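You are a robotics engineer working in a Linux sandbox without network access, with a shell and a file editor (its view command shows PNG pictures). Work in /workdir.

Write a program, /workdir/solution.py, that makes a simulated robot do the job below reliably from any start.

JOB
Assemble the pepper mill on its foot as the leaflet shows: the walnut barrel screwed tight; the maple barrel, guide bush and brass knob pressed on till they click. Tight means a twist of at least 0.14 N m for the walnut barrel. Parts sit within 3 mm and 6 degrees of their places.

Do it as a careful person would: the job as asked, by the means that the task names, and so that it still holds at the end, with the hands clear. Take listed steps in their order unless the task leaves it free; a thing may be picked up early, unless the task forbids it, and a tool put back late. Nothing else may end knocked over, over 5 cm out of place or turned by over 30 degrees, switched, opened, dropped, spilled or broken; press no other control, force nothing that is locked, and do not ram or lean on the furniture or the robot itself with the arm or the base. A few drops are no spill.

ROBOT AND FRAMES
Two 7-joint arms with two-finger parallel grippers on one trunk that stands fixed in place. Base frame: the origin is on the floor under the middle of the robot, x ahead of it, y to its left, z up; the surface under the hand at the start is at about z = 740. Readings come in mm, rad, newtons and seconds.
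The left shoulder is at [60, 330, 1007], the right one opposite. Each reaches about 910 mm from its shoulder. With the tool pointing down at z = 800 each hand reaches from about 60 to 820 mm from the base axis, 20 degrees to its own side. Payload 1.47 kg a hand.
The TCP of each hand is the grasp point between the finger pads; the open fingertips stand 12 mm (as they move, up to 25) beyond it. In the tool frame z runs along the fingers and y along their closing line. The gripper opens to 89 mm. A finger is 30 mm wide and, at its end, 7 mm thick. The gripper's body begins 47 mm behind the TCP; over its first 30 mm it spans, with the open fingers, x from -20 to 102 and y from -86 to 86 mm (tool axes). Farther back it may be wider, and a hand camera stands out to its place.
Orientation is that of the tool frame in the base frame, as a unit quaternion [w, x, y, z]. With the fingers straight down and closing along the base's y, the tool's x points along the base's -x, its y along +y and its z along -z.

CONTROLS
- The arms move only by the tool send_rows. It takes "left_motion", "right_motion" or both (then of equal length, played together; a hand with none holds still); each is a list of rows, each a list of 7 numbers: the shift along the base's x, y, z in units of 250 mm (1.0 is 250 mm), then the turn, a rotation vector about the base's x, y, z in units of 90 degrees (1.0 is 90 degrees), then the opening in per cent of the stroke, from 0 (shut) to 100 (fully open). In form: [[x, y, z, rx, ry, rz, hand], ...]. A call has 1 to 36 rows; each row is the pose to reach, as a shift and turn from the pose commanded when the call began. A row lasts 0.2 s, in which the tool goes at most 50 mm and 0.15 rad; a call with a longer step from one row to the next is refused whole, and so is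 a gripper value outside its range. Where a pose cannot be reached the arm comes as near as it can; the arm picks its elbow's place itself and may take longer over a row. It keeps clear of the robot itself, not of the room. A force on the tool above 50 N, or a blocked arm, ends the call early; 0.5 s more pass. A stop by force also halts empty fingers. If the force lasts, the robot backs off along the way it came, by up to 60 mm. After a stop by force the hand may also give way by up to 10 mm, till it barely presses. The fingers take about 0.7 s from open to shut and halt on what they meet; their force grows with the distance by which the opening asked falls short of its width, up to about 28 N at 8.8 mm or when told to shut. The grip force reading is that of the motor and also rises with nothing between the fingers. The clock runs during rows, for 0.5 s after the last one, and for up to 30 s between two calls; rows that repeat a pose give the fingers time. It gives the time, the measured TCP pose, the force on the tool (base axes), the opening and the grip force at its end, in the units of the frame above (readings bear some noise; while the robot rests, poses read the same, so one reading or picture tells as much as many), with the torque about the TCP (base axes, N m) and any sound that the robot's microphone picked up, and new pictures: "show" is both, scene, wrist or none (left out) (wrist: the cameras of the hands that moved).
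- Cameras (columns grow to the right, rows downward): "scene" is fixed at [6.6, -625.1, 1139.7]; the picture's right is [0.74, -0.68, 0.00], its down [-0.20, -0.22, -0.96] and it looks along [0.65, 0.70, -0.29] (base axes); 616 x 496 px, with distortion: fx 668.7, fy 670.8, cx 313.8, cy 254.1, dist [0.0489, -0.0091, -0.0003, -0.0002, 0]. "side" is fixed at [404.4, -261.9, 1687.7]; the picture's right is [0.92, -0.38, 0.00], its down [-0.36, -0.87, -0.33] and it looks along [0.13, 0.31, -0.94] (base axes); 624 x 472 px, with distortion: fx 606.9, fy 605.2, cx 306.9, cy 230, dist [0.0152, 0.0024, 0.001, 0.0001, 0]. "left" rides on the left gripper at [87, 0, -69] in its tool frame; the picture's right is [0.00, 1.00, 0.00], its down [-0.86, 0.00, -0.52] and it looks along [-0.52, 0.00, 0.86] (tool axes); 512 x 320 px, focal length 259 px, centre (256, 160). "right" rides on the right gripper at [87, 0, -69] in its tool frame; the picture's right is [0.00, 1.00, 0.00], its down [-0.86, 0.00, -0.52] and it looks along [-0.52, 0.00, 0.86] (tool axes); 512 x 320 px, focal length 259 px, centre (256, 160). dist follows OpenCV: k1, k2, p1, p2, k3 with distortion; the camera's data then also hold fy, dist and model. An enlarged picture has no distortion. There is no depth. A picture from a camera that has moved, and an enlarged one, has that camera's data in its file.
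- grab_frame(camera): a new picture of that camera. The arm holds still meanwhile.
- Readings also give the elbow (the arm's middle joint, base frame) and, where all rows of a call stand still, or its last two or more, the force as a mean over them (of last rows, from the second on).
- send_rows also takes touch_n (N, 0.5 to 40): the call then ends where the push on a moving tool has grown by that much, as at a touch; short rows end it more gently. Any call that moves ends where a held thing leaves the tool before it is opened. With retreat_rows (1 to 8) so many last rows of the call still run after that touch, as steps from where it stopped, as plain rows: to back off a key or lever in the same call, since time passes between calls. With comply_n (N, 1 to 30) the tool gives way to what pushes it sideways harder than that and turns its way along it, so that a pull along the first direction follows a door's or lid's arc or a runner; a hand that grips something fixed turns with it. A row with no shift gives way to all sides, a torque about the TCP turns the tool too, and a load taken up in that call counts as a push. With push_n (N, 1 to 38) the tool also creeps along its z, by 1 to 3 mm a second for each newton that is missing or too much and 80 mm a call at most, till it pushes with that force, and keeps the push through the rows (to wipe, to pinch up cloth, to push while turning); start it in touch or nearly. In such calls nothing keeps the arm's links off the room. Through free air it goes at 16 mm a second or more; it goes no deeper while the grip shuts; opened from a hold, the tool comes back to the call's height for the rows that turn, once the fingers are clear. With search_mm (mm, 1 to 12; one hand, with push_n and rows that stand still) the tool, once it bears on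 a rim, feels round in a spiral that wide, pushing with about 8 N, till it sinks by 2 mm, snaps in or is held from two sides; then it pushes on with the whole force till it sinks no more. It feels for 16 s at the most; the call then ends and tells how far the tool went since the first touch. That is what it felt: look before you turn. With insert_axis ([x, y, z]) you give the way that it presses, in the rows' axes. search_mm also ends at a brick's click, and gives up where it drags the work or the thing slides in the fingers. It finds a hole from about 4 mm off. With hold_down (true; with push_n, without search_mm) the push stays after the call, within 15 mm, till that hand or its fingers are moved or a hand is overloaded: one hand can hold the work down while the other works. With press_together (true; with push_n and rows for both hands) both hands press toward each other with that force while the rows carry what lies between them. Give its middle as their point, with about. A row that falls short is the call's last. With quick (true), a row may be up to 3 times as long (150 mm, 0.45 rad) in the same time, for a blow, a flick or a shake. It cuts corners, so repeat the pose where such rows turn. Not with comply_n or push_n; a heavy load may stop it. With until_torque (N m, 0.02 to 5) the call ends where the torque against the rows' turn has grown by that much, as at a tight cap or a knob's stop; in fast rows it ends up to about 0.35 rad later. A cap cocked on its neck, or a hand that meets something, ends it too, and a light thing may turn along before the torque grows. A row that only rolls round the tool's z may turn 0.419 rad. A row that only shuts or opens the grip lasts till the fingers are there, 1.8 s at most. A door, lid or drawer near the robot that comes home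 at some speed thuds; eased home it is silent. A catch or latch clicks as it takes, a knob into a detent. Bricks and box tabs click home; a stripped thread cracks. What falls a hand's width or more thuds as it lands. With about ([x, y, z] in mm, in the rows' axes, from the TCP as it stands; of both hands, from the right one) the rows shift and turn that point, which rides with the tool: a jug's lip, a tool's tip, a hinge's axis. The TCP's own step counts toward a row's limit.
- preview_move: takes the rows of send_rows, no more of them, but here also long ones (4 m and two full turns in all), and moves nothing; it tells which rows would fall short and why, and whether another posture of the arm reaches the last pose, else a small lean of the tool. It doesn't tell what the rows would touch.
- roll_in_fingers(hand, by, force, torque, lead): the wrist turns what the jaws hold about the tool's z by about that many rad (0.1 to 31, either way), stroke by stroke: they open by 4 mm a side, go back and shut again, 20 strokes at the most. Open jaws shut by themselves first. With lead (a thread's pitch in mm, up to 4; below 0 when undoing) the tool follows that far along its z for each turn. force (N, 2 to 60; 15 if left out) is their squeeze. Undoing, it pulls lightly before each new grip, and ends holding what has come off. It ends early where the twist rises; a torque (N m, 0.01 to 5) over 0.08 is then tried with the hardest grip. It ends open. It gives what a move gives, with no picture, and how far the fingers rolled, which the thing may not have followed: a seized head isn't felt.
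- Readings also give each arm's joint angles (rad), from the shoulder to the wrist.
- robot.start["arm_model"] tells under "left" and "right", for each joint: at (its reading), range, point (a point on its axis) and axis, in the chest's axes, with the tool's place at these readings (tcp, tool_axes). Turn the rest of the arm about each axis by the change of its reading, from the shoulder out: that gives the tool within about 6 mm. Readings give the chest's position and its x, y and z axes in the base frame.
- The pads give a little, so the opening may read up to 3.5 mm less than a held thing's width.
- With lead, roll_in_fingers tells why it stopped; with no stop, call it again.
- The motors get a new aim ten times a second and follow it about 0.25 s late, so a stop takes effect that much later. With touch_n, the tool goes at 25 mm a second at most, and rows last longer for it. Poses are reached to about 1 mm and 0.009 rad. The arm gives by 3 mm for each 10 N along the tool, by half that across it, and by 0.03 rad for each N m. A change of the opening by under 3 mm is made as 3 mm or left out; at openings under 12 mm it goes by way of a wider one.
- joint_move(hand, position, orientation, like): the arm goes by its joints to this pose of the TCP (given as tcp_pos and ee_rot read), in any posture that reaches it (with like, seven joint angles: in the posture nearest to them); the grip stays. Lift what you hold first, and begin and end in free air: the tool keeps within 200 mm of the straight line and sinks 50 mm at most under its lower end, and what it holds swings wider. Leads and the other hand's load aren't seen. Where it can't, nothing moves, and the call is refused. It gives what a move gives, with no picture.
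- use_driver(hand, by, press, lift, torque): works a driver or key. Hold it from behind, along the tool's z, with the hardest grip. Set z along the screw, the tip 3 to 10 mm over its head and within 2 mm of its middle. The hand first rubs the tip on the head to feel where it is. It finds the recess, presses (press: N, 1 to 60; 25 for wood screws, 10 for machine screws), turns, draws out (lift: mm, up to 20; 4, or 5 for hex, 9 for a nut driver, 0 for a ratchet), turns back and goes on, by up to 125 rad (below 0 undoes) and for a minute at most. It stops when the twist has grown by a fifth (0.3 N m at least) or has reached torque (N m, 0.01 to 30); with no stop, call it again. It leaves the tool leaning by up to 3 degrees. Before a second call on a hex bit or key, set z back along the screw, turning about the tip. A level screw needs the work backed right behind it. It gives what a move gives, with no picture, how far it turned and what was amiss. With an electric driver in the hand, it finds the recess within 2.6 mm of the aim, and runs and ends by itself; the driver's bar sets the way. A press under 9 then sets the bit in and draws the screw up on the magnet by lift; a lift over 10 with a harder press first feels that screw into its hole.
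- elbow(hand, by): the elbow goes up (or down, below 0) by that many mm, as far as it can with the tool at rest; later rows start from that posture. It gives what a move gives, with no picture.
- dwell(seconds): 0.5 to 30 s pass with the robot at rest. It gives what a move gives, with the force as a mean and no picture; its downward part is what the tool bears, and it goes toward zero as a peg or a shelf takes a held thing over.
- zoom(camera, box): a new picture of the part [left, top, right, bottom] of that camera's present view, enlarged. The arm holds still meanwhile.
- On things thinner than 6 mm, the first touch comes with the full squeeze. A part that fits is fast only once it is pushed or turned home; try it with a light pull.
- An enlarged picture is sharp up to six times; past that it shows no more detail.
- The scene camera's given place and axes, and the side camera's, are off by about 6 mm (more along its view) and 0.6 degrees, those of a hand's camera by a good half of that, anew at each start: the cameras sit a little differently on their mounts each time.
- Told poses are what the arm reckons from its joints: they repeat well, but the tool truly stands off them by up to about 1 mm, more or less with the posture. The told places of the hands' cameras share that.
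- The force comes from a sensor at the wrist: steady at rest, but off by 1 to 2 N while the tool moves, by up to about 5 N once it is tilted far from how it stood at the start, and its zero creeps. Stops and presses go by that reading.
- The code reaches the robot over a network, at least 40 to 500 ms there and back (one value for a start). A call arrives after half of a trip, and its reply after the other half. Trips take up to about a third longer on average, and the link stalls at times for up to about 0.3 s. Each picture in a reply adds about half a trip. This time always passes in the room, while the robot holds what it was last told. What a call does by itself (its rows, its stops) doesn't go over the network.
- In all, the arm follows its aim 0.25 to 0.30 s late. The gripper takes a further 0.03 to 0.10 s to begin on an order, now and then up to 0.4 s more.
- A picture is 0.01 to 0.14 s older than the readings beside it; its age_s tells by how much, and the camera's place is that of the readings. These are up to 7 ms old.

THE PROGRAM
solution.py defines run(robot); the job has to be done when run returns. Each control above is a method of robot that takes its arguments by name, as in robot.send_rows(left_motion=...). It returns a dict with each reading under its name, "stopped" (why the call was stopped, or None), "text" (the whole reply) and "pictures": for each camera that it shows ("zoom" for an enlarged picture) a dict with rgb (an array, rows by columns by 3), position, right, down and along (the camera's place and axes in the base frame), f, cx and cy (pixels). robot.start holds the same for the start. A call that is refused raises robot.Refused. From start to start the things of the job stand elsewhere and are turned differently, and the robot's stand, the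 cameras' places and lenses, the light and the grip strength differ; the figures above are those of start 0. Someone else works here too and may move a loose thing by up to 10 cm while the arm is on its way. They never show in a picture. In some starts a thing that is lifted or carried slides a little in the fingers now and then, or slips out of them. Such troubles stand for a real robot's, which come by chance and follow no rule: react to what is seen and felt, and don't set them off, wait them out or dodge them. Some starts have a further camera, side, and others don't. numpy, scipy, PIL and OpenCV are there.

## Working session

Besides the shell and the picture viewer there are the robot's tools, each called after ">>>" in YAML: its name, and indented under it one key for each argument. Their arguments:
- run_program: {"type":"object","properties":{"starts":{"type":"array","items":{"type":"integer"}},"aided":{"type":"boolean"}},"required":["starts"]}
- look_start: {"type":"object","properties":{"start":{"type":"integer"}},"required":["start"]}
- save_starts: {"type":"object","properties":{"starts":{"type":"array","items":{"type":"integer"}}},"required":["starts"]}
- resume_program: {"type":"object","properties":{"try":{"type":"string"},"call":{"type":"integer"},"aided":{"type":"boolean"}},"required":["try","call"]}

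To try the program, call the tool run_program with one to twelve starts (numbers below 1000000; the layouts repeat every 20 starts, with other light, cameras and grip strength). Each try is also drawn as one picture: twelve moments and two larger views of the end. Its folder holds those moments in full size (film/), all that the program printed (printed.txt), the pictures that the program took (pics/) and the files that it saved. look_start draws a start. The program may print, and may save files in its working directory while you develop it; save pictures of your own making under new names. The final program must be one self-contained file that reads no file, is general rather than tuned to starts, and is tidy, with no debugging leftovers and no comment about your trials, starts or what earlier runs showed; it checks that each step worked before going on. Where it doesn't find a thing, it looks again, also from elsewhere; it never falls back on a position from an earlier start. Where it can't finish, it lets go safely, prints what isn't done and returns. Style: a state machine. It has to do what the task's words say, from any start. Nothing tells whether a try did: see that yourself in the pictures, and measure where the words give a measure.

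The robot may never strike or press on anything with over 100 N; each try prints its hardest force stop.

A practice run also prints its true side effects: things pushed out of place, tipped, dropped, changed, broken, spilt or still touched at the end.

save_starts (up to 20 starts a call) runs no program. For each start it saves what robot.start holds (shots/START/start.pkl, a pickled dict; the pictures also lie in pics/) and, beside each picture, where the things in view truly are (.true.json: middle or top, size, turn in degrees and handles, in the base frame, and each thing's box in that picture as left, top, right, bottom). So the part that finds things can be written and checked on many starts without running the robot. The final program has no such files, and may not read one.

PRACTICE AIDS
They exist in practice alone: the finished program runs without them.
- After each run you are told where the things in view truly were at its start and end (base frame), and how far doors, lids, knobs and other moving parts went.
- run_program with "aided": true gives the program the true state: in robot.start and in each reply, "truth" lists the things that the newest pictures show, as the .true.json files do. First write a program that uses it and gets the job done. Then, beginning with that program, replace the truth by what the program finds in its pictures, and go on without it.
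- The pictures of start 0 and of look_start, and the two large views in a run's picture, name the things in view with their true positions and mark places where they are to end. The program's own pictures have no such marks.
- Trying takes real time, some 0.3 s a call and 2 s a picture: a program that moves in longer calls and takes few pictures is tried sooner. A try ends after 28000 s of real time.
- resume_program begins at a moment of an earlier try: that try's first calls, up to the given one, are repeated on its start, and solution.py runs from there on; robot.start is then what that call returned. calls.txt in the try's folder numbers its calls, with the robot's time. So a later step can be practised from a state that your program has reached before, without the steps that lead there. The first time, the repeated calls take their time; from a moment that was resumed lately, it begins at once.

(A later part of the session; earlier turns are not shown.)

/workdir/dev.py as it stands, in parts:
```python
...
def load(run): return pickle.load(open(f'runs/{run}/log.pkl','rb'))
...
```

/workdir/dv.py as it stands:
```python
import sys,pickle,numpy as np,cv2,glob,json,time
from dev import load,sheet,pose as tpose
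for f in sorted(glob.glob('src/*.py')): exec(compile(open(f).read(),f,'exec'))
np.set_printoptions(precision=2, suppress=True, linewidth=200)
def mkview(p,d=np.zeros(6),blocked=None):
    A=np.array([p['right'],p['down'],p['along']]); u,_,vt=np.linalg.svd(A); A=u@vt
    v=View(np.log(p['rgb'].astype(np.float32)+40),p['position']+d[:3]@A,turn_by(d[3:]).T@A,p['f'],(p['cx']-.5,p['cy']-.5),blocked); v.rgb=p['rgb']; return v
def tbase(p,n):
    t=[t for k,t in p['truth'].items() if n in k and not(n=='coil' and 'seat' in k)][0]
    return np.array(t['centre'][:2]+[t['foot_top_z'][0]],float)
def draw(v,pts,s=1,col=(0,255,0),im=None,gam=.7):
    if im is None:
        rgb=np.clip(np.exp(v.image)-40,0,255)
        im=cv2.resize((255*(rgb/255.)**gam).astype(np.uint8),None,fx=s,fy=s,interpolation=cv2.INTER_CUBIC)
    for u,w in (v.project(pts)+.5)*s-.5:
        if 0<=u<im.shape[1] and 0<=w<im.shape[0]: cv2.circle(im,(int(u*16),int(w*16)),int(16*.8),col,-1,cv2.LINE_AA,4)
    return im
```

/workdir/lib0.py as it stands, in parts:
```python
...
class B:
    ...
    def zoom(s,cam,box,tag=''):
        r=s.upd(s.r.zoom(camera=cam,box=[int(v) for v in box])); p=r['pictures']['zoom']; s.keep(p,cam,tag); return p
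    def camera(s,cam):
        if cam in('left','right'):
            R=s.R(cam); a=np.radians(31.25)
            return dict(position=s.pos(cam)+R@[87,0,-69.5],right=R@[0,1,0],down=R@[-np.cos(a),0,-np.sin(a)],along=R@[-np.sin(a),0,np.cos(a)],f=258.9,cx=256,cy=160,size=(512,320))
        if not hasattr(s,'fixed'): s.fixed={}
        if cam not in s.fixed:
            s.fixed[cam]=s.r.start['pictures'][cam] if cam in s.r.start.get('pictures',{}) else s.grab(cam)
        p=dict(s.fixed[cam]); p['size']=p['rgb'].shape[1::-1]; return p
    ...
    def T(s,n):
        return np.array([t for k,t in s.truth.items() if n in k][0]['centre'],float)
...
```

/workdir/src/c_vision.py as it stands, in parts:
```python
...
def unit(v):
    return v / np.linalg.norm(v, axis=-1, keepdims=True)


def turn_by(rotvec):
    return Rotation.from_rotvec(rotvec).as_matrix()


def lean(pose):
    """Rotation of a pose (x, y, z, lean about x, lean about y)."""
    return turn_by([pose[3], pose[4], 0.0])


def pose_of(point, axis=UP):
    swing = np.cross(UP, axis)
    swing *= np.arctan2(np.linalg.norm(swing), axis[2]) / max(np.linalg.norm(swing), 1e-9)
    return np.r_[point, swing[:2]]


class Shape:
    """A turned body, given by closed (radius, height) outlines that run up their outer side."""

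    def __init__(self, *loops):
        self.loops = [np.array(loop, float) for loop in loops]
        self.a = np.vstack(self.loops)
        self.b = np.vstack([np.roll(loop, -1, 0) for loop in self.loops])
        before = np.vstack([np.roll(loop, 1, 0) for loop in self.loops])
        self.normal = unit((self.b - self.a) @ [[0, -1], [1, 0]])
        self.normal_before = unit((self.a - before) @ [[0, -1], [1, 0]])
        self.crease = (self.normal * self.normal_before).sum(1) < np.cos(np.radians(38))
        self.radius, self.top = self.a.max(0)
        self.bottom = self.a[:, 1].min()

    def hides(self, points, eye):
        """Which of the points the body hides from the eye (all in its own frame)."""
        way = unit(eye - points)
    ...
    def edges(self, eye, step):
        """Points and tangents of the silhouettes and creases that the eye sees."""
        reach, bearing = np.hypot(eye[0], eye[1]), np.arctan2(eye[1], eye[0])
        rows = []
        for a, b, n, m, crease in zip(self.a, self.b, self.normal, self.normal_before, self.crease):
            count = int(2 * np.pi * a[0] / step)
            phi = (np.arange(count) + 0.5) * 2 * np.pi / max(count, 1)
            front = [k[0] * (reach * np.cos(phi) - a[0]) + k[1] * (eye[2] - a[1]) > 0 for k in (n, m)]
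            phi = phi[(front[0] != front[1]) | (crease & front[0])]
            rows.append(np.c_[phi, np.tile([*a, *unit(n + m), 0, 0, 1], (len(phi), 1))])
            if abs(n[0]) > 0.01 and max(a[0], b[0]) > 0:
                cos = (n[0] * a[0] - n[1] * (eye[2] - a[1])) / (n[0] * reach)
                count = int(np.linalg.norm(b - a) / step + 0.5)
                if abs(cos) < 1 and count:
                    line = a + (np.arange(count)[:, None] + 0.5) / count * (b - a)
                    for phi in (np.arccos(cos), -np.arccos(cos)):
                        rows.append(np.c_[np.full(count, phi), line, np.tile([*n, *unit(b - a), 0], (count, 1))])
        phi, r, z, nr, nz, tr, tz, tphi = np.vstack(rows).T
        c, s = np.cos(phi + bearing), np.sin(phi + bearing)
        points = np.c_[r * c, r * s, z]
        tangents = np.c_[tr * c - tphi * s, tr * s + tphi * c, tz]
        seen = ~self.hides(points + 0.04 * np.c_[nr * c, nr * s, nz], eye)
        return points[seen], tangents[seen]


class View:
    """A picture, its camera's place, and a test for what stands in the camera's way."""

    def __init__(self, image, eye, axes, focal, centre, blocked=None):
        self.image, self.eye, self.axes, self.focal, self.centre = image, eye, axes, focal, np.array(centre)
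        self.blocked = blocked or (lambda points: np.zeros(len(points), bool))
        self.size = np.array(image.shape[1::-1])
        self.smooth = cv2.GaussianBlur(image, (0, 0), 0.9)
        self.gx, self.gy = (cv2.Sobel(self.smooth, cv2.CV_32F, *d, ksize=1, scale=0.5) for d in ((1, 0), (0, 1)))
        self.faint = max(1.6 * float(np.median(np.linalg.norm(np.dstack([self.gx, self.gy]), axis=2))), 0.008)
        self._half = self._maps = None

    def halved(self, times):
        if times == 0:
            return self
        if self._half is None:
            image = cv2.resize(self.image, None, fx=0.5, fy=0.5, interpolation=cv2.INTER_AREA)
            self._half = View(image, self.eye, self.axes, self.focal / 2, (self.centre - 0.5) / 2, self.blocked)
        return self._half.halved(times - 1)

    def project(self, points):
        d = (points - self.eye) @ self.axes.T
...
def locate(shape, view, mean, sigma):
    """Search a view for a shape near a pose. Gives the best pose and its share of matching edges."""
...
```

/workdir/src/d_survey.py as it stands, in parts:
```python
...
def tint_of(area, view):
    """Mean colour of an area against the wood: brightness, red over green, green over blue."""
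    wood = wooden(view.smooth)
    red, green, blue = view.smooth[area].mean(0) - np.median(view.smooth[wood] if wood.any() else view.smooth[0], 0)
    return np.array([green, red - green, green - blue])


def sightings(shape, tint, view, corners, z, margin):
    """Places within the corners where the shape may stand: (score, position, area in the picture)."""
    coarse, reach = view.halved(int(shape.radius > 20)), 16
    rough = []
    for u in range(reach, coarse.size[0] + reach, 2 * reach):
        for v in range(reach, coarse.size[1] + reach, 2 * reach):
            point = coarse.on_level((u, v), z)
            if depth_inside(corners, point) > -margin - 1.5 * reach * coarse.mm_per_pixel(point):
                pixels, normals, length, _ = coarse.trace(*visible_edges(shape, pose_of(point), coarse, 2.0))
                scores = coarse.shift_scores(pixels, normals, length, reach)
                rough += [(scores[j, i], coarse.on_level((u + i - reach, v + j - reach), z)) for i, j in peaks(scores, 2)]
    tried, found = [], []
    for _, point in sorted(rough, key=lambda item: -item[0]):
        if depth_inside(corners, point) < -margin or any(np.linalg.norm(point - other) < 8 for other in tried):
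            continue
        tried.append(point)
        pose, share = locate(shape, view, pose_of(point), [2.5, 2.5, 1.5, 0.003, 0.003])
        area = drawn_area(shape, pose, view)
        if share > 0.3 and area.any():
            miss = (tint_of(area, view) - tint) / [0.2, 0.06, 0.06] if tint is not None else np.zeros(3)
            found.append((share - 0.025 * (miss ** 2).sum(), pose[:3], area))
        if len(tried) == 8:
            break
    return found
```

```bash
cd /workdir
cat > src/a_head.py <<'E'
"""Assembles the pepper mill on its foot, in the order of the leaflet.

The hand cameras find every part by fitting its turned outline to the edges in a picture.
A state machine then takes each part through pick, aim, lower, screw or press, and check.
Lengths are in mm; places are in the base frame unless they are said to be in the tool's.
"""

from collections import Counter, namedtuple

import cv2
import numpy as np
from scipy.spatial.transform import Rotation

UP = np.array([0.0, 0.0, 1.0])
BOARD_HEIGHT = 754.0    # the table and the board on it; measured again with each part
TILT = 37               # the hands lean so far that the shaft passes beside them
ROD_TOP = 168.0         # the shaft's tip over the foot's underside
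PITCH = 2.5             # of the walnut barrel's thread
SCREW_TRAVEL = 5.0      # from where the thread catches to where it is tight
TIGHT = 0.18            # N m, with a margin over the 0.14 asked for
HARDEST_PRESS = 40.0    # N

# width: between the fingers. grip, back: the fingers' lowest corner over the part's underside and short of its
# axis. entry, home: its underside over the foot's, where it starts to engage and where it ends. straddle: the
# opening that sets the fingertips on its top. tint: see tint_of.
Part = namedtuple('Part', 'title width grip back entry home straddle clicks tint')
PARTS = {
    'foot': Part('mill foot', 56.8, 1.5, 12, 0, 0, None, False, (-0.57, 0.02, -0.11)),
    'shaft': Part('grinder shaft', 6, 33, 12, 16, 8, None, False, (-0.38, -0.04, -0.08)),
    'coil': Part('coil spring', 12, 2, 3, ROD_TOP, 22, 10, False, (-0.16, -0.06, -0.11)),
    'burr': Part('ring burr', 32, 15.5, 2, 15, 8, 24, False, (-0.08, -0.07, -0.15)),
    'seat': Part('blue spring seat', 28, 0.3, 1.5, ROD_TOP, 36, 10, False, (-0.41, -0.23, -0.40)),
    'walnut': Part('walnut barrel', 33.8, 53.5, 3, 32, 15, 24, False, (-0.61, 0.01, -0.10)),
    'band': Part('purple band', 47, 0.3, 1, 84, 67, 37, False, (-0.31, 0.04, -0.17)),
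    'maple': Part('maple barrel', 53, 22, 3, 84, 75, 28, True, (-0.06, -0.03, -0.04)),
    'bush': Part('guide bush', 32, 7.3, 1.5, ROD_TOP, 110, 12, True, (-0.51, -0.09, -0.19)),
    'head': Part('domed head', 55, 4, 2, ROD_TOP, 117, 10, False, (-0.47, 0.03, -0.10)),
    'collar': Part('steel collar', 26, 0.3, 1, ROD_TOP, 151, 10, False, (-0.11, -0.07, -0.14)),
    'knob': Part('brass knob', 20, 2, 2, ROD_TOP, 159, 0, True, (-0.25, 0.05, 0.16)),
}
E
python3 - <<'E'
s=open('/workdir/src/c_vision.py').read()
s=s.replace('''    """A turned body, given by closed (radius, height) outlines that run up their outer side."""

    def __init__(self, *loops):
        self.loops = [np.array(loop, float) for loop in loops]
        self.a = np.vstack(self.loops)
        self.b = np.vstack([np.roll(loop, -1, 0) for loop in self.loops])
        before = np.vstack([np.roll(loop, 1, 0) for loop in self.loops])
''','''    """A turned body, given by closed outlines that run up their outer side. Only its span of heights is fitted."""

    def __init__(self, loops, span=(-np.inf, np.inf)):
        loops = [np.array(loop, float) for loop in loops]
        self.a = np.vstack(loops)
        self.b = np.vstack([np.roll(loop, -1, 0) for loop in loops])
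        before = np.vstack([np.roll(loop, 1, 0) for loop in loops])
''')
s=s.replace('''        self.radius, self.top = self.a.max(0)
        self.bottom = self.a[:, 1].min()
''','''        self.bottom, self.top = np.clip(span, self.a[:, 1].min(), self.a[:, 1].max())
        self.radius = self.a[(self.a[:, 1] >= self.bottom) & (self.a[:, 1] <= self.top), 0].max()

    def hull(self, pose):
        """Points on the ends of the cylinder round the span."""
        phi = np.arange(16) * np.pi / 8
        ring = self.radius * np.c_[np.cos(phi), np.sin(phi), 0 * phi]
        return np.vstack([ring + self.bottom * UP, ring + self.top * UP]) @ lean(pose).T + pose[:3]
''')
s=s.replace('''        phi, r, z, nr, nz, tr, tz, tphi = np.vstack(rows).T
''','''        rows = np.vstack(rows)
        phi, r, z, nr, nz, tr, tz, tphi = rows[(rows[:, 2] >= self.bottom) & (rows[:, 2] <= self.top)].T
''')
s=s.replace('''class View:''','''def shape_of(name):
    return Shape([OUTLINES[name]], (0, 45) if name == 'shaft' else (-np.inf, np.inf))


def stack_of(heights, span=(-np.inf, np.inf)):
    return Shape([np.array(OUTLINES[name]) + [0, height] for name, height in heights.items()], span)


class View:''')
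s=s.replace('''        self._half = self._maps = None

''','''        self._half = self._maps = None

    def behind(self, shape, pose):
        """This view, with what the shape at that pose hides left out as well."""
        turn = lean(pose)

        def blocked(points):
            return self.blocked(points) | shape.hides((points - pose[:3]) @ turn, (self.eye - pose[:3]) @ turn)
        return View(self.image, self.eye, self.axes, self.focal, self.centre, blocked)

''')
open('/workdir/src/c_vision.py','w').write(s)
s=open('/workdir/src/d_survey.py').read()
s=s.replace("/ [0.2, 0.06, 0.06]","/ [0.18, 0.05, 0.05]")
s+='''

def things_in(view, wanted, corners, z, margin):
    """The best sighting (score, position) of each wanted (shape, tint); no two share a place in the picture."""
    offers = [(name, *sighting) for name, (shape, tint) in wanted.items()
              for sighting in sightings(shape, tint, view, corners, z, margin)]
    found, taken = {}, np.zeros(view.image.shape[:2], bool)
    for name, score, position, area in sorted(offers, key=lambda offer: -offer[1] - 0.04 * np.log(offer[3].sum())):
        if name not in found and score > 0.42 and taken[area].mean() < 0.5:
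            found[name] = score, position
            taken |= area
    return found
'''
open('/workdir/src/d_survey.py','w').write(s)
E
cat > src/e_hand.py <<'E'


# ---------------------------------------------------------------- the hands

CAMERA_PLACE = np.array([86.5, 0.0, -69.5])
CAMERA_AXES = unit(np.array([[0, 1, 0], [-0.857, 0, -0.516], [-0.516, 0, 0.857]]))
CAMERA_FOCAL, CAMERA_SIZE = 259.0, np.array([512, 320])
STROKE = 88.8
# Edges of a finger that its camera sees, in tool axes from the middle of the pad's end.
FINGER_EDGES = np.array([[(14.87, 2.8, -1.44), (14.87, 6, -1.44)], [(15.87, 6.95, -5), (15.87, 6.95, -16)],
                         [(7.9, 12, -12), (7.9, 13.5, -12)], [(7.92, 13.9, -17), (7.92, 13.9, -30)],
                         [(10, 0.1, -1.44), (-10, 0.1, -1.44)], [(-14.6, 0.1, -6), (-14.6, 0.1, -30)]])
# Boxes (two corners, tool axes) round the gripper's body, the wrist, the plug and the camera.
BODY_BOXES = np.array([[(-25, -52, -140), (25, 52, -47)], [(-45, -45, -260), (45, 45, -125)],
                       [(-56, -18, -119), (-25, 18, -77)], [(25, -14, -100), (98, 14, -62)],
                       [(98, -14, -100), (112, 14, -80)]], float)


class Stuck(Exception):
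    """The job cannot go on."""


class Slipped(Exception):
    """The part has left the fingers."""


def attitude(azimuth, tilt=TILT):
    """The tool pointing down and leaning toward the azimuth (degrees), its camera underneath."""
    return Rotation.from_euler('yz', [-tilt, azimuth], degrees=True).as_matrix() @ np.diag([-1.0, 1, -1])


def heading(rot):
    """Level unit vectors ahead of the tool and to its left."""
    left = unit(rot[:, 1] * [1, 1, 0])
    return np.cross(left, UP), left


def finger_end(opening):
    return np.sqrt(55 ** 2 - (opening / 2 - 8.9) ** 2) - 30


def grip_place(spot, rot, width, grip, back):
    """The TCP that puts the fingers' lowest corner so far over a spot and so far short of it."""
    return spot + grip * UP - back * heading(rot)[0] - rot @ [15, 0, finger_end(width)]


def finger_boxes(opening):
    y, z = opening / 2, finger_end(opening)
    boxes = np.array([[(-16, y, z - 45), (16, y + 7, z)], [(-8, y + 7, z - 60), (8, y + 14, z - 12)],
                      [(-20, y + 3, -75), (20, 56 + 0.34 * opening, z - 42)]])
    return np.vstack([boxes, np.sort(boxes * [1, -1, 1], 1)])


def hand_points(opening):
    """Points all over the hand, in tool axes."""
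    points = []
    for low, high in np.vstack([finger_boxes(opening), BODY_BOXES]):
        grid = np.stack(np.meshgrid(*[np.linspace(a, b, int((b - a) / 7) + 2) for a, b in zip(low, high)]), -1)
        points.append(grid[((grid == low) | (grid == high)).any(-1)])
    return np.vstack(points)


class Fingers:
    """The fingers as a shape to fit, in tool axes."""
    radius, bottom, top = 40, 10, 10

    def __init__(self, opening):
        ends = FINGER_EDGES + [0, opening / 2, finger_end(opening)]
        ends = np.vstack([ends, ends * [1, -1, 1]])
        self.points = np.linspace(ends[:, 0], ends[:, 1], 10).reshape(-1, 3)
        self.tangents = np.tile(unit(ends[:, 1] - ends[:, 0]), (10, 1))

    def edges(self, eye, step):
        return self.points, self.tangents


class Hand:
    """One arm with its gripper and camera. pos and rot are measured, aim and aim_rot commanded."""

    def __init__(self, robot, side):
        self.robot, self.side, self.sign = robot, side, 1 if side == 'left' else -1
        self.eye, self.axes = CAMERA_PLACE, CAMERA_AXES
        self.bias = np.zeros(3)
        self.load = None
        self.clicks = 0
        self.read(robot.start)
        self.aim, self.aim_rot, self.asked = self.pos, self.rot, self.opening
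        self.rest_joints = None

    def read(self, reply):
        self.pos = np.array(reply[self.side + '_tcp_pos']) + self.bias
        self.rot = Rotation.from_quat(np.roll(reply[self.side + '_ee_rot'], -1)).as_matrix()
        self.opening = reply[self.side + '_opening']
        self.joints = reply[self.side + '_joint angles']
        self.force = np.array(reply[self.side + '_wrist_force'])
        self.torque = np.array(reply[self.side + '_ft_torque'])
        heard = ' '.join(line for line in (reply.get('text') or '').splitlines() if line.startswith('heard'))
        self.clicks += 'snap' in heard or 'click' in heard

    def plane(self, point):
        """Azimuth from the shoulder to a point."""
        return np.degrees(np.arctan2(point[1] - 330 * self.sign, point[0] - 60))

    def send(self, shifts, turns=None, pressing=False, **options):
        """Play rows of shifts and turns. Tells whether the call was stopped."""
        turns = np.zeros_like(shifts) if turns is None else turns
        rows = np.c_[shifts / 250, turns / (np.pi / 2), np.full(len(shifts), min(100 * self.asked / STROKE, 100))]
        reply = self.robot.send_rows(**{self.side + '_motion': rows.tolist()}, **options)
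        self.read(reply)
        about = np.array(options.get('about', [0, 0, 0]))
        self.aim = self.aim + shifts[-1] + about - turn_by(turns[-1]) @ about
        self.aim_rot = turn_by(turns[-1]) @ self.aim_rot
        if reply['stopped'] or not pressing:
            gain = 1 if reply['stopped'] or np.linalg.norm(self.pos - self.aim) > 3 else 0.25
            self.aim = self.aim + gain * (self.pos - self.aim)
            self.aim_rot = turn_by(gain * Rotation.from_matrix(self.rot @ self.aim_rot.T).as_rotvec()) @ self.aim_rot
        if self.load and self.opening < PARTS[self.load[0]].width - 4.5:
            self.load = None
            raise Slipped
        return bool(reply['stopped'])

    def move(self, pos, rot=None, **options):
        """Go straight to a pose, easing in and out. Tells whether the hand got there."""
        for _ in range(3):
            shift = pos - self.aim
            turn = Rotation.from_matrix((self.aim_rot if rot is None else rot) @ self.aim_rot.T).as_rotvec()
            count = int(max(np.linalg.norm(shift) / (20 if self.load else 28), np.linalg.norm(turn) / 0.085)) + 2
            share = (1 - np.cos(np.pi * np.arange(1, min(count, 36) + 1) / min(count, 36)))[:, None] / 2
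            share *= min(1, 36 / count)
            if self.send(share * shift, share * turn, **options):
                return False
            if np.linalg.norm(pos - self.pos) < 2.5:
                return True
        return False

    def grip(self, opening):
        self.asked = min(opening, STROKE)
        self.send(np.zeros((3, 3)))

    def swing(self, pos, rot, like):
        """Go by the joints to another posture of the arm."""
        self.read(self.robot.joint_move(hand=self.side, position=pos.tolist(), like=list(like),
                                        orientation=np.roll(Rotation.from_matrix(rot).as_quat(), 1).tolist()))
        self.aim, self.aim_rot = self.pos, self.rot

    def hold(self, name, pose):
        """Note where a part with that pose sits in the tool."""
        self.load = name, (pose[:3] - self.pos) @ self.rot, lean(pose)[:, 2] @ self.rot

    def load_pose(self):
        return pose_of(self.pos + self.rot @ self.load[1], self.rot @ self.load[2])

    def carrying(self, spot, rot):
        """The tool's pose, near rot, that has the load upright with its underside at the spot."""
        rot = lean(pose_of(spot, rot @ self.load[2])).T @ rot
        return spot - rot @ self.load[1], rot

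    def points(self, opening):
        """Points of the hand and its load, in tool axes."""
        if not self.load:
            return hand_points(opening)
        shape = shape_of(self.load[0])
        ends = (shape.hull(self.load_pose()) - self.pos) @ self.rot
        stub = self.load[1] - (7 if self.load[0] == 'shaft' else 0) * self.load[2]
        return np.vstack([hand_points(opening), ends, stub])

    def picture(self, box):
        """An enlarged picture, as a view in tool axes. Its camera's place tells the hand's pose best."""
        reply = self.robot.zoom(camera=self.side, box=[int(round(edge)) for edge in box])
        self.read(reply)
        picture = reply['pictures']['zoom']
        self.rot = Rotation.from_matrix(np.array([picture[key] for key in ('right', 'down', 'along')]).T
                                        @ CAMERA_AXES).as_matrix()
        pos = picture['position'] - self.rot @ CAMERA_PLACE
        change = 0.5 * (pos - self.pos)
        self.pos, self.bias, self.aim = pos, self.bias + change, self.aim + 0.5 * change
        image = np.log(picture['rgb'].astype(np.float32) + 40)
        return View(image, self.eye, self.axes, picture['f'], (picture['cx'] - 0.5, picture['cy'] - 0.5))

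    def look(self, points=None, margin=0):
        """A view in the base frame, enlarged on the points and a margin round them."""
        middle, half = CAMERA_SIZE / 2, CAMERA_SIZE / 2
        if points is not None:
            seen = ((points - self.pos) @ self.rot - self.eye) @ self.axes.T
            pixels = np.vstack([CAMERA_FOCAL * (seen[:, :2] + side) / np.maximum(seen[:, 2:], 20) for side in (-margin, margin)])
            low, high = (np.clip(edge + middle, 0, CAMERA_SIZE) for edge in (pixels.min(0), pixels.max(0)))
            half = half * np.clip(((high - low) / CAMERA_SIZE).max(), 1 / 6, 1)
            middle = np.clip((low + high) / 2, half, CAMERA_SIZE - half)
        view = self.picture(np.r_[middle - half, middle + half])
        pos, rot, boxes = self.pos, self.rot, finger_boxes(self.opening) + [[-0.7], [0.7]]

        def blocked(places):
            way = ((places - pos) @ rot - self.eye)[:, None, None]
            crossings = (boxes - self.eye) / np.where(way == 0, 1e-9, way)
            enter, leave = crossings.min(2).max(2), crossings.max(2).min(2)
            return ((enter < leave) & (enter < 1) & (leave > 0)).any(1)
        return View(view.image, pos + rot @ self.eye, self.axes @ rot.T, view.focal, view.centre, blocked)

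    def calibrate_place(self):
        """Find where the camera sits from how it sees the fingers. Tells whether it saw them."""
        view = self.picture([106, 132, 406, 320])
        fits = [locate(Fingers(self.opening), view, np.r_[depth * self.axes[2], 0, 0], [4, 4, 4, 1e-5, 1e-5])
                for depth in (-6, 0, 6)]
        pose, share = max(fits, key=lambda fit: fit[1])
        if share > 0.55:
            self.eye = self.eye - pose[:3]
        return share > 0.55

    def calibrate_turn(self, sights):
        """Find how the camera is turned from (eye, found place) pairs of one thing, seen in one attitude."""
        rows, sides = [np.c_[np.zeros((3, 3)), np.eye(3) / 0.008]], [np.zeros(3)]
        for eye, place in sights:
            way = unit(place - eye)
            weight = (np.eye(3) - 0.75 * np.outer(way, way)) / 0.15
            rows.append(weight @ np.c_[np.eye(3), np.cross(np.eye(3), place - eye)])
            sides.append(weight @ place)
        answer = np.linalg.lstsq(np.vstack(rows), np.hstack(sides), rcond=None)[0]
        turn, tips = turn_by(-answer[3:] @ self.rot).T, np.array([0, 0, 15.0])
        self.eye, self.axes = tips + turn.T @ (self.eye - tips), self.axes @ turn
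E
cat > t3.py <<'E'
from dv import *
# sign check of calibrate_turn
class Rb: start={'left_tcp_pos':[0,0,0],'left_ee_rot':[0.3,-.1,.95,.03],'left_opening':50,'left_joint angles':[],'left_wrist_force':[0,0,0],'left_ft_torque':[0,0,0]}
h=Hand(Rb,'left'); e=np.array([.004,-.006,.005]); true=CAMERA_AXES@turn_by(e).T; P=np.array([200,30,-200.]); s=[]
for t in([0,0,0],[-80,0,100],[-30,80,30],[-30,-80,30]):
    eye=t+h.rot@h.eye; c=true@h.rot.T@(P-eye); s.append((eye,eye+c@(h.axes@h.rot.T)))
h.calibrate_turn(s); np.set_printoptions(precision=4); print(Rotation.from_matrix(h.axes.T@CAMERA_AXES).as_rotvec(),e)
BA=pickle.load(open('tmp/ba.pkl','rb'))
for r in('012_start2','012_start5'):
    for p in load(r):
        if p['tag']=='surveyz':
            v=mkview(p,BA[(r,p['cam'])]); B=tbase(p,'board'); c=(B[:2]+np.array([[-140,-245],[140,-245],[140,245],[-140,245]])).astype(np.float32); t=time.time()
            f=things_in(v,{n:(shape_of(n),PARTS[n].tint) for n in PARTS},c,754.,5)
            print(r,p['cam'],round(time.time()-t,1),{n:(round(float(s),2),round(float(np.linalg.norm(q[:2]-tbase(p,n)[:2])),1)) for n,(s,q) in f.items()})
E
python3 t3.py
```

```text
[-0.0038  0.0058 -0.0048] [ 0.004 -0.006  0.005]
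012_start2 left 5.4 {'knob': (0.92, 0.5), 'band': (0.84, 1.8), 'foot': (0.8, 1.4), 'maple': (0.75, 1.7), 'shaft': (0.81, 1.2), 'collar': (0.79, 2.1), 'burr': (0.75, 1.2), 'walnut': (0.69, 1.8), 'seat': (0.74, 1.2), 'coil': (0.65, 0.6)}
012_start2 right 5.2 {'head': (0.93, 3.2), 'bush': (0.8, 0.8), 'foot': (0.77, 1.7), 'band': (0.76, 0.2), 'shaft': (0.81, 1.7), 'coil': (0.87, 6.8), 'walnut': (0.72, 1.0), 'collar': (0.76, 1.1), 'seat': (0.65, 1.3)}
012_start5 left 5.5 {'knob': (0.95, 1.3), 'band': (0.85, 1.2), 'foot': (0.8, 0.4), 'shaft': (0.85, 0.8), 'collar': (0.81, 0.9), 'walnut': (0.73, 0.8), 'maple': (0.73, 1.0), 'burr': (0.73, 1.1), 'seat': (0.69, 0.7), 'coil': (0.62, 0.7)}
012_start5 right 6.6 {'head': (0.95, 2.7), 'shaft': (0.88, 1.5), 'foot': (0.81, 1.3), 'walnut': (0.8, 1.3), 'band': (0.79, 1.2), 'bush': (0.81, 1.1), 'collar': (0.79, 1.3), 'coil': (0.8, 1.4), 'seat': (0.7, 1.3)}
```

```bash
cd /workdir && ls && ls src && cat src/a_head.py src/b_shapes.py
```

```text
ba.py
dev.py
dv.py
e1.py
e10.py
e2.py
e3.py
e3lib.py
e4.py
e5.py
e6.py
e7.py
e8.py
e9.py
fing.py
kin0.py
lib0.py
mont.py
pics
prof0.py
prof1.py
runs
shots
solution.py
src
start0
t1.py
t2.py
t3.py
tmp
a_head.py
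b_shapes.py
c_vision.py
d_survey.py
e_hand.py
"""Assembles the pepper mill on its foot, in the order of the leaflet.

The hand cameras find every part by fitting its turned outline to the edges in a picture.
A state machine then takes each part through pick, aim, lower, screw or press, and check.
Lengths are in mm; places are in the base frame unless they are said to be in the tool's.
"""

from collections import Counter, namedtuple

import cv2
import numpy as np
from scipy.spatial.transform import Rotation

UP = np.array([0.0, 0.0, 1.0])
BOARD_HEIGHT = 754.0    # the table and the board on it; measured again with each part
TILT = 37               # the hands lean so far that the shaft passes beside them
ROD_TOP = 168.0         # the shaft's tip over the foot's underside
PITCH = 2.5             # of the walnut barrel's thread
SCREW_TRAVEL = 5.0      # from where the thread catches to where it is tight
TIGHT = 0.18            # N m, with a margin over the 0.14 asked for
HARDEST_PRESS = 40.0    # N

# width: between the fingers. grip, back: the fingers' lowest corner over the part's underside and short of its
# axis. entry, home: its underside over the foot's, where it starts to engage and where it ends. straddle: the
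# opening that sets the fingertips on its top. tint: see tint_of.
Part = namedtuple('Part', 'title width grip back entry home straddle clicks tint')
PARTS = {
    'foot': Part('mill foot', 56.8, 1.5, 12, 0, 0, None, False, (-0.57, 0.02, -0.11)),
    'shaft': Part('grinder shaft', 6, 33, 12, 16, 8, None, False, (-0.38, -0.04, -0.08)),
    'coil': Part('coil spring', 12, 2, 3, ROD_TOP, 22, 10, False, (-0.16, -0.06, -0.11)),
    'burr': Part('ring burr', 32, 15.5, 2, 15, 8, 24, False, (-0.08, -0.07, -0.15)),
    'seat': Part('blue spring seat', 28, 0.3, 1.5, ROD_TOP, 36, 10, False, (-0.41, -0.23, -0.40)),
    'walnut': Part('walnut barrel', 33.8, 53.5, 3, 32, 15, 24, False, (-0.61, 0.01, -0.10)),
    'band': Part('purple band', 47, 0.3, 1, 84, 67, 37, False, (-0.31, 0.04, -0.17)),
    'maple': Part('maple barrel', 53, 22, 3, 84, 75, 28, True, (-0.06, -0.03, -0.04)),
    'bush': Part('guide bush', 32, 7.3, 1.5, ROD_TOP, 110, 12, True, (-0.51, -0.09, -0.19)),
    'head': Part('domed head', 55, 4, 2, ROD_TOP, 117, 10, False, (-0.47, 0.03, -0.10)),
    'collar': Part('steel collar', 26, 0.3, 1, ROD_TOP, 151, 10, False, (-0.11, -0.07, -0.14)),
    'knob': Part('brass knob', 20, 2, 2, ROD_TOP, 159, 0, True, (-0.25, 0.05, 0.16)),
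}

# (radius, height) outlines in mm, from each part's underside; the shaft's from the underside of its cone.
OUTLINES = {
    'foot': [(3.2, 0), (28, 0), (28.3, 6), (28.4, 12), (28.25, 17.7), (27, 19.7), (28.2, 20.5), (27.45, 24),
             (22.1, 24), (21.35, 22.4), (21.35, 15), (16.35, 15), (16.35, 8.1), (3.2, 8.1)],
    'shaft': [(0, 0), (10.85, 0), (10.85, 3.7), (5.55, 14), (3, 14), (3, 158.5), (1.55, 160), (0, 160)],
    'coil': [(5.2, 0), (5.9, 0.7), (5.9, 13.3), (5.2, 14), (4.5, 13.3), (4.5, 0.7)],
    'burr': [(11.5, 0), (15.2, 0), (16, 0.8), (16, 22.2), (15.2, 23), (12.5, 23), (11.5, 22)],
    'seat': [(3.3, 0), (13.6, 0), (14, 0.4), (14, 8), (12.5, 8), (12.5, 2), (6, 2), (6, 8), (3.3, 8)],
    'walnut': [(17, 0), (20.3, 0), (20.3, 8.9), (27.35, 8.9), (27.5, 13.5), (26.2, 19.6), (25, 25), (24, 30),
               (23.2, 35), (22.3, 40), (22, 47), (22.45, 52), (16.9, 52), (16.9, 68), (15.9, 69), (12.25, 69),
               (12.25, 40), (17, 30)],
    'band': [(18.1, 0), (22.7, 0), (23.45, 0.8), (23.45, 7.2), (22.7, 8), (18.1, 8), (17.25, 7.2), (17.25, 0.8)],
    'maple': [(17.1, 0), (22.5, 0), (22.75, 6), (23.05, 10), (23.7, 14), (24.6, 19), (25.7, 24), (26.6, 32),
              (26.4, 37), (25.6, 42), (13.15, 42), (12.35, 41.1), (12.35, 14), (17.1, 14)],
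    'bush': [(3.3, 0), (11, 0), (11.9, 0.9), (11.9, 7), (16, 7), (16, 15), (15, 16), (3.3, 16)],
    'head': [(3.4, 0), (22.3, 0), (25.15, 2.5), (27.25, 8), (27.5, 14), (26.6, 20.8), (24.5, 25.7), (20.9, 30.4),
             (16.9, 32.6), (10.6, 33.9), (3.4, 33.9)],
    'collar': [(3.25, 0), (12.2, 0), (13, 0.8), (13, 7.2), (12.2, 8), (4.45, 8), (3.25, 6.7)],
    'knob': [(3, 0), (9.5, 0), (9.95, 0.5), (9.95, 12.9), (9.35, 14.7), (8.6, 16.3), (5.3, 18.45), (0, 19.05),
             (0, 10), (3, 10)],
}
```

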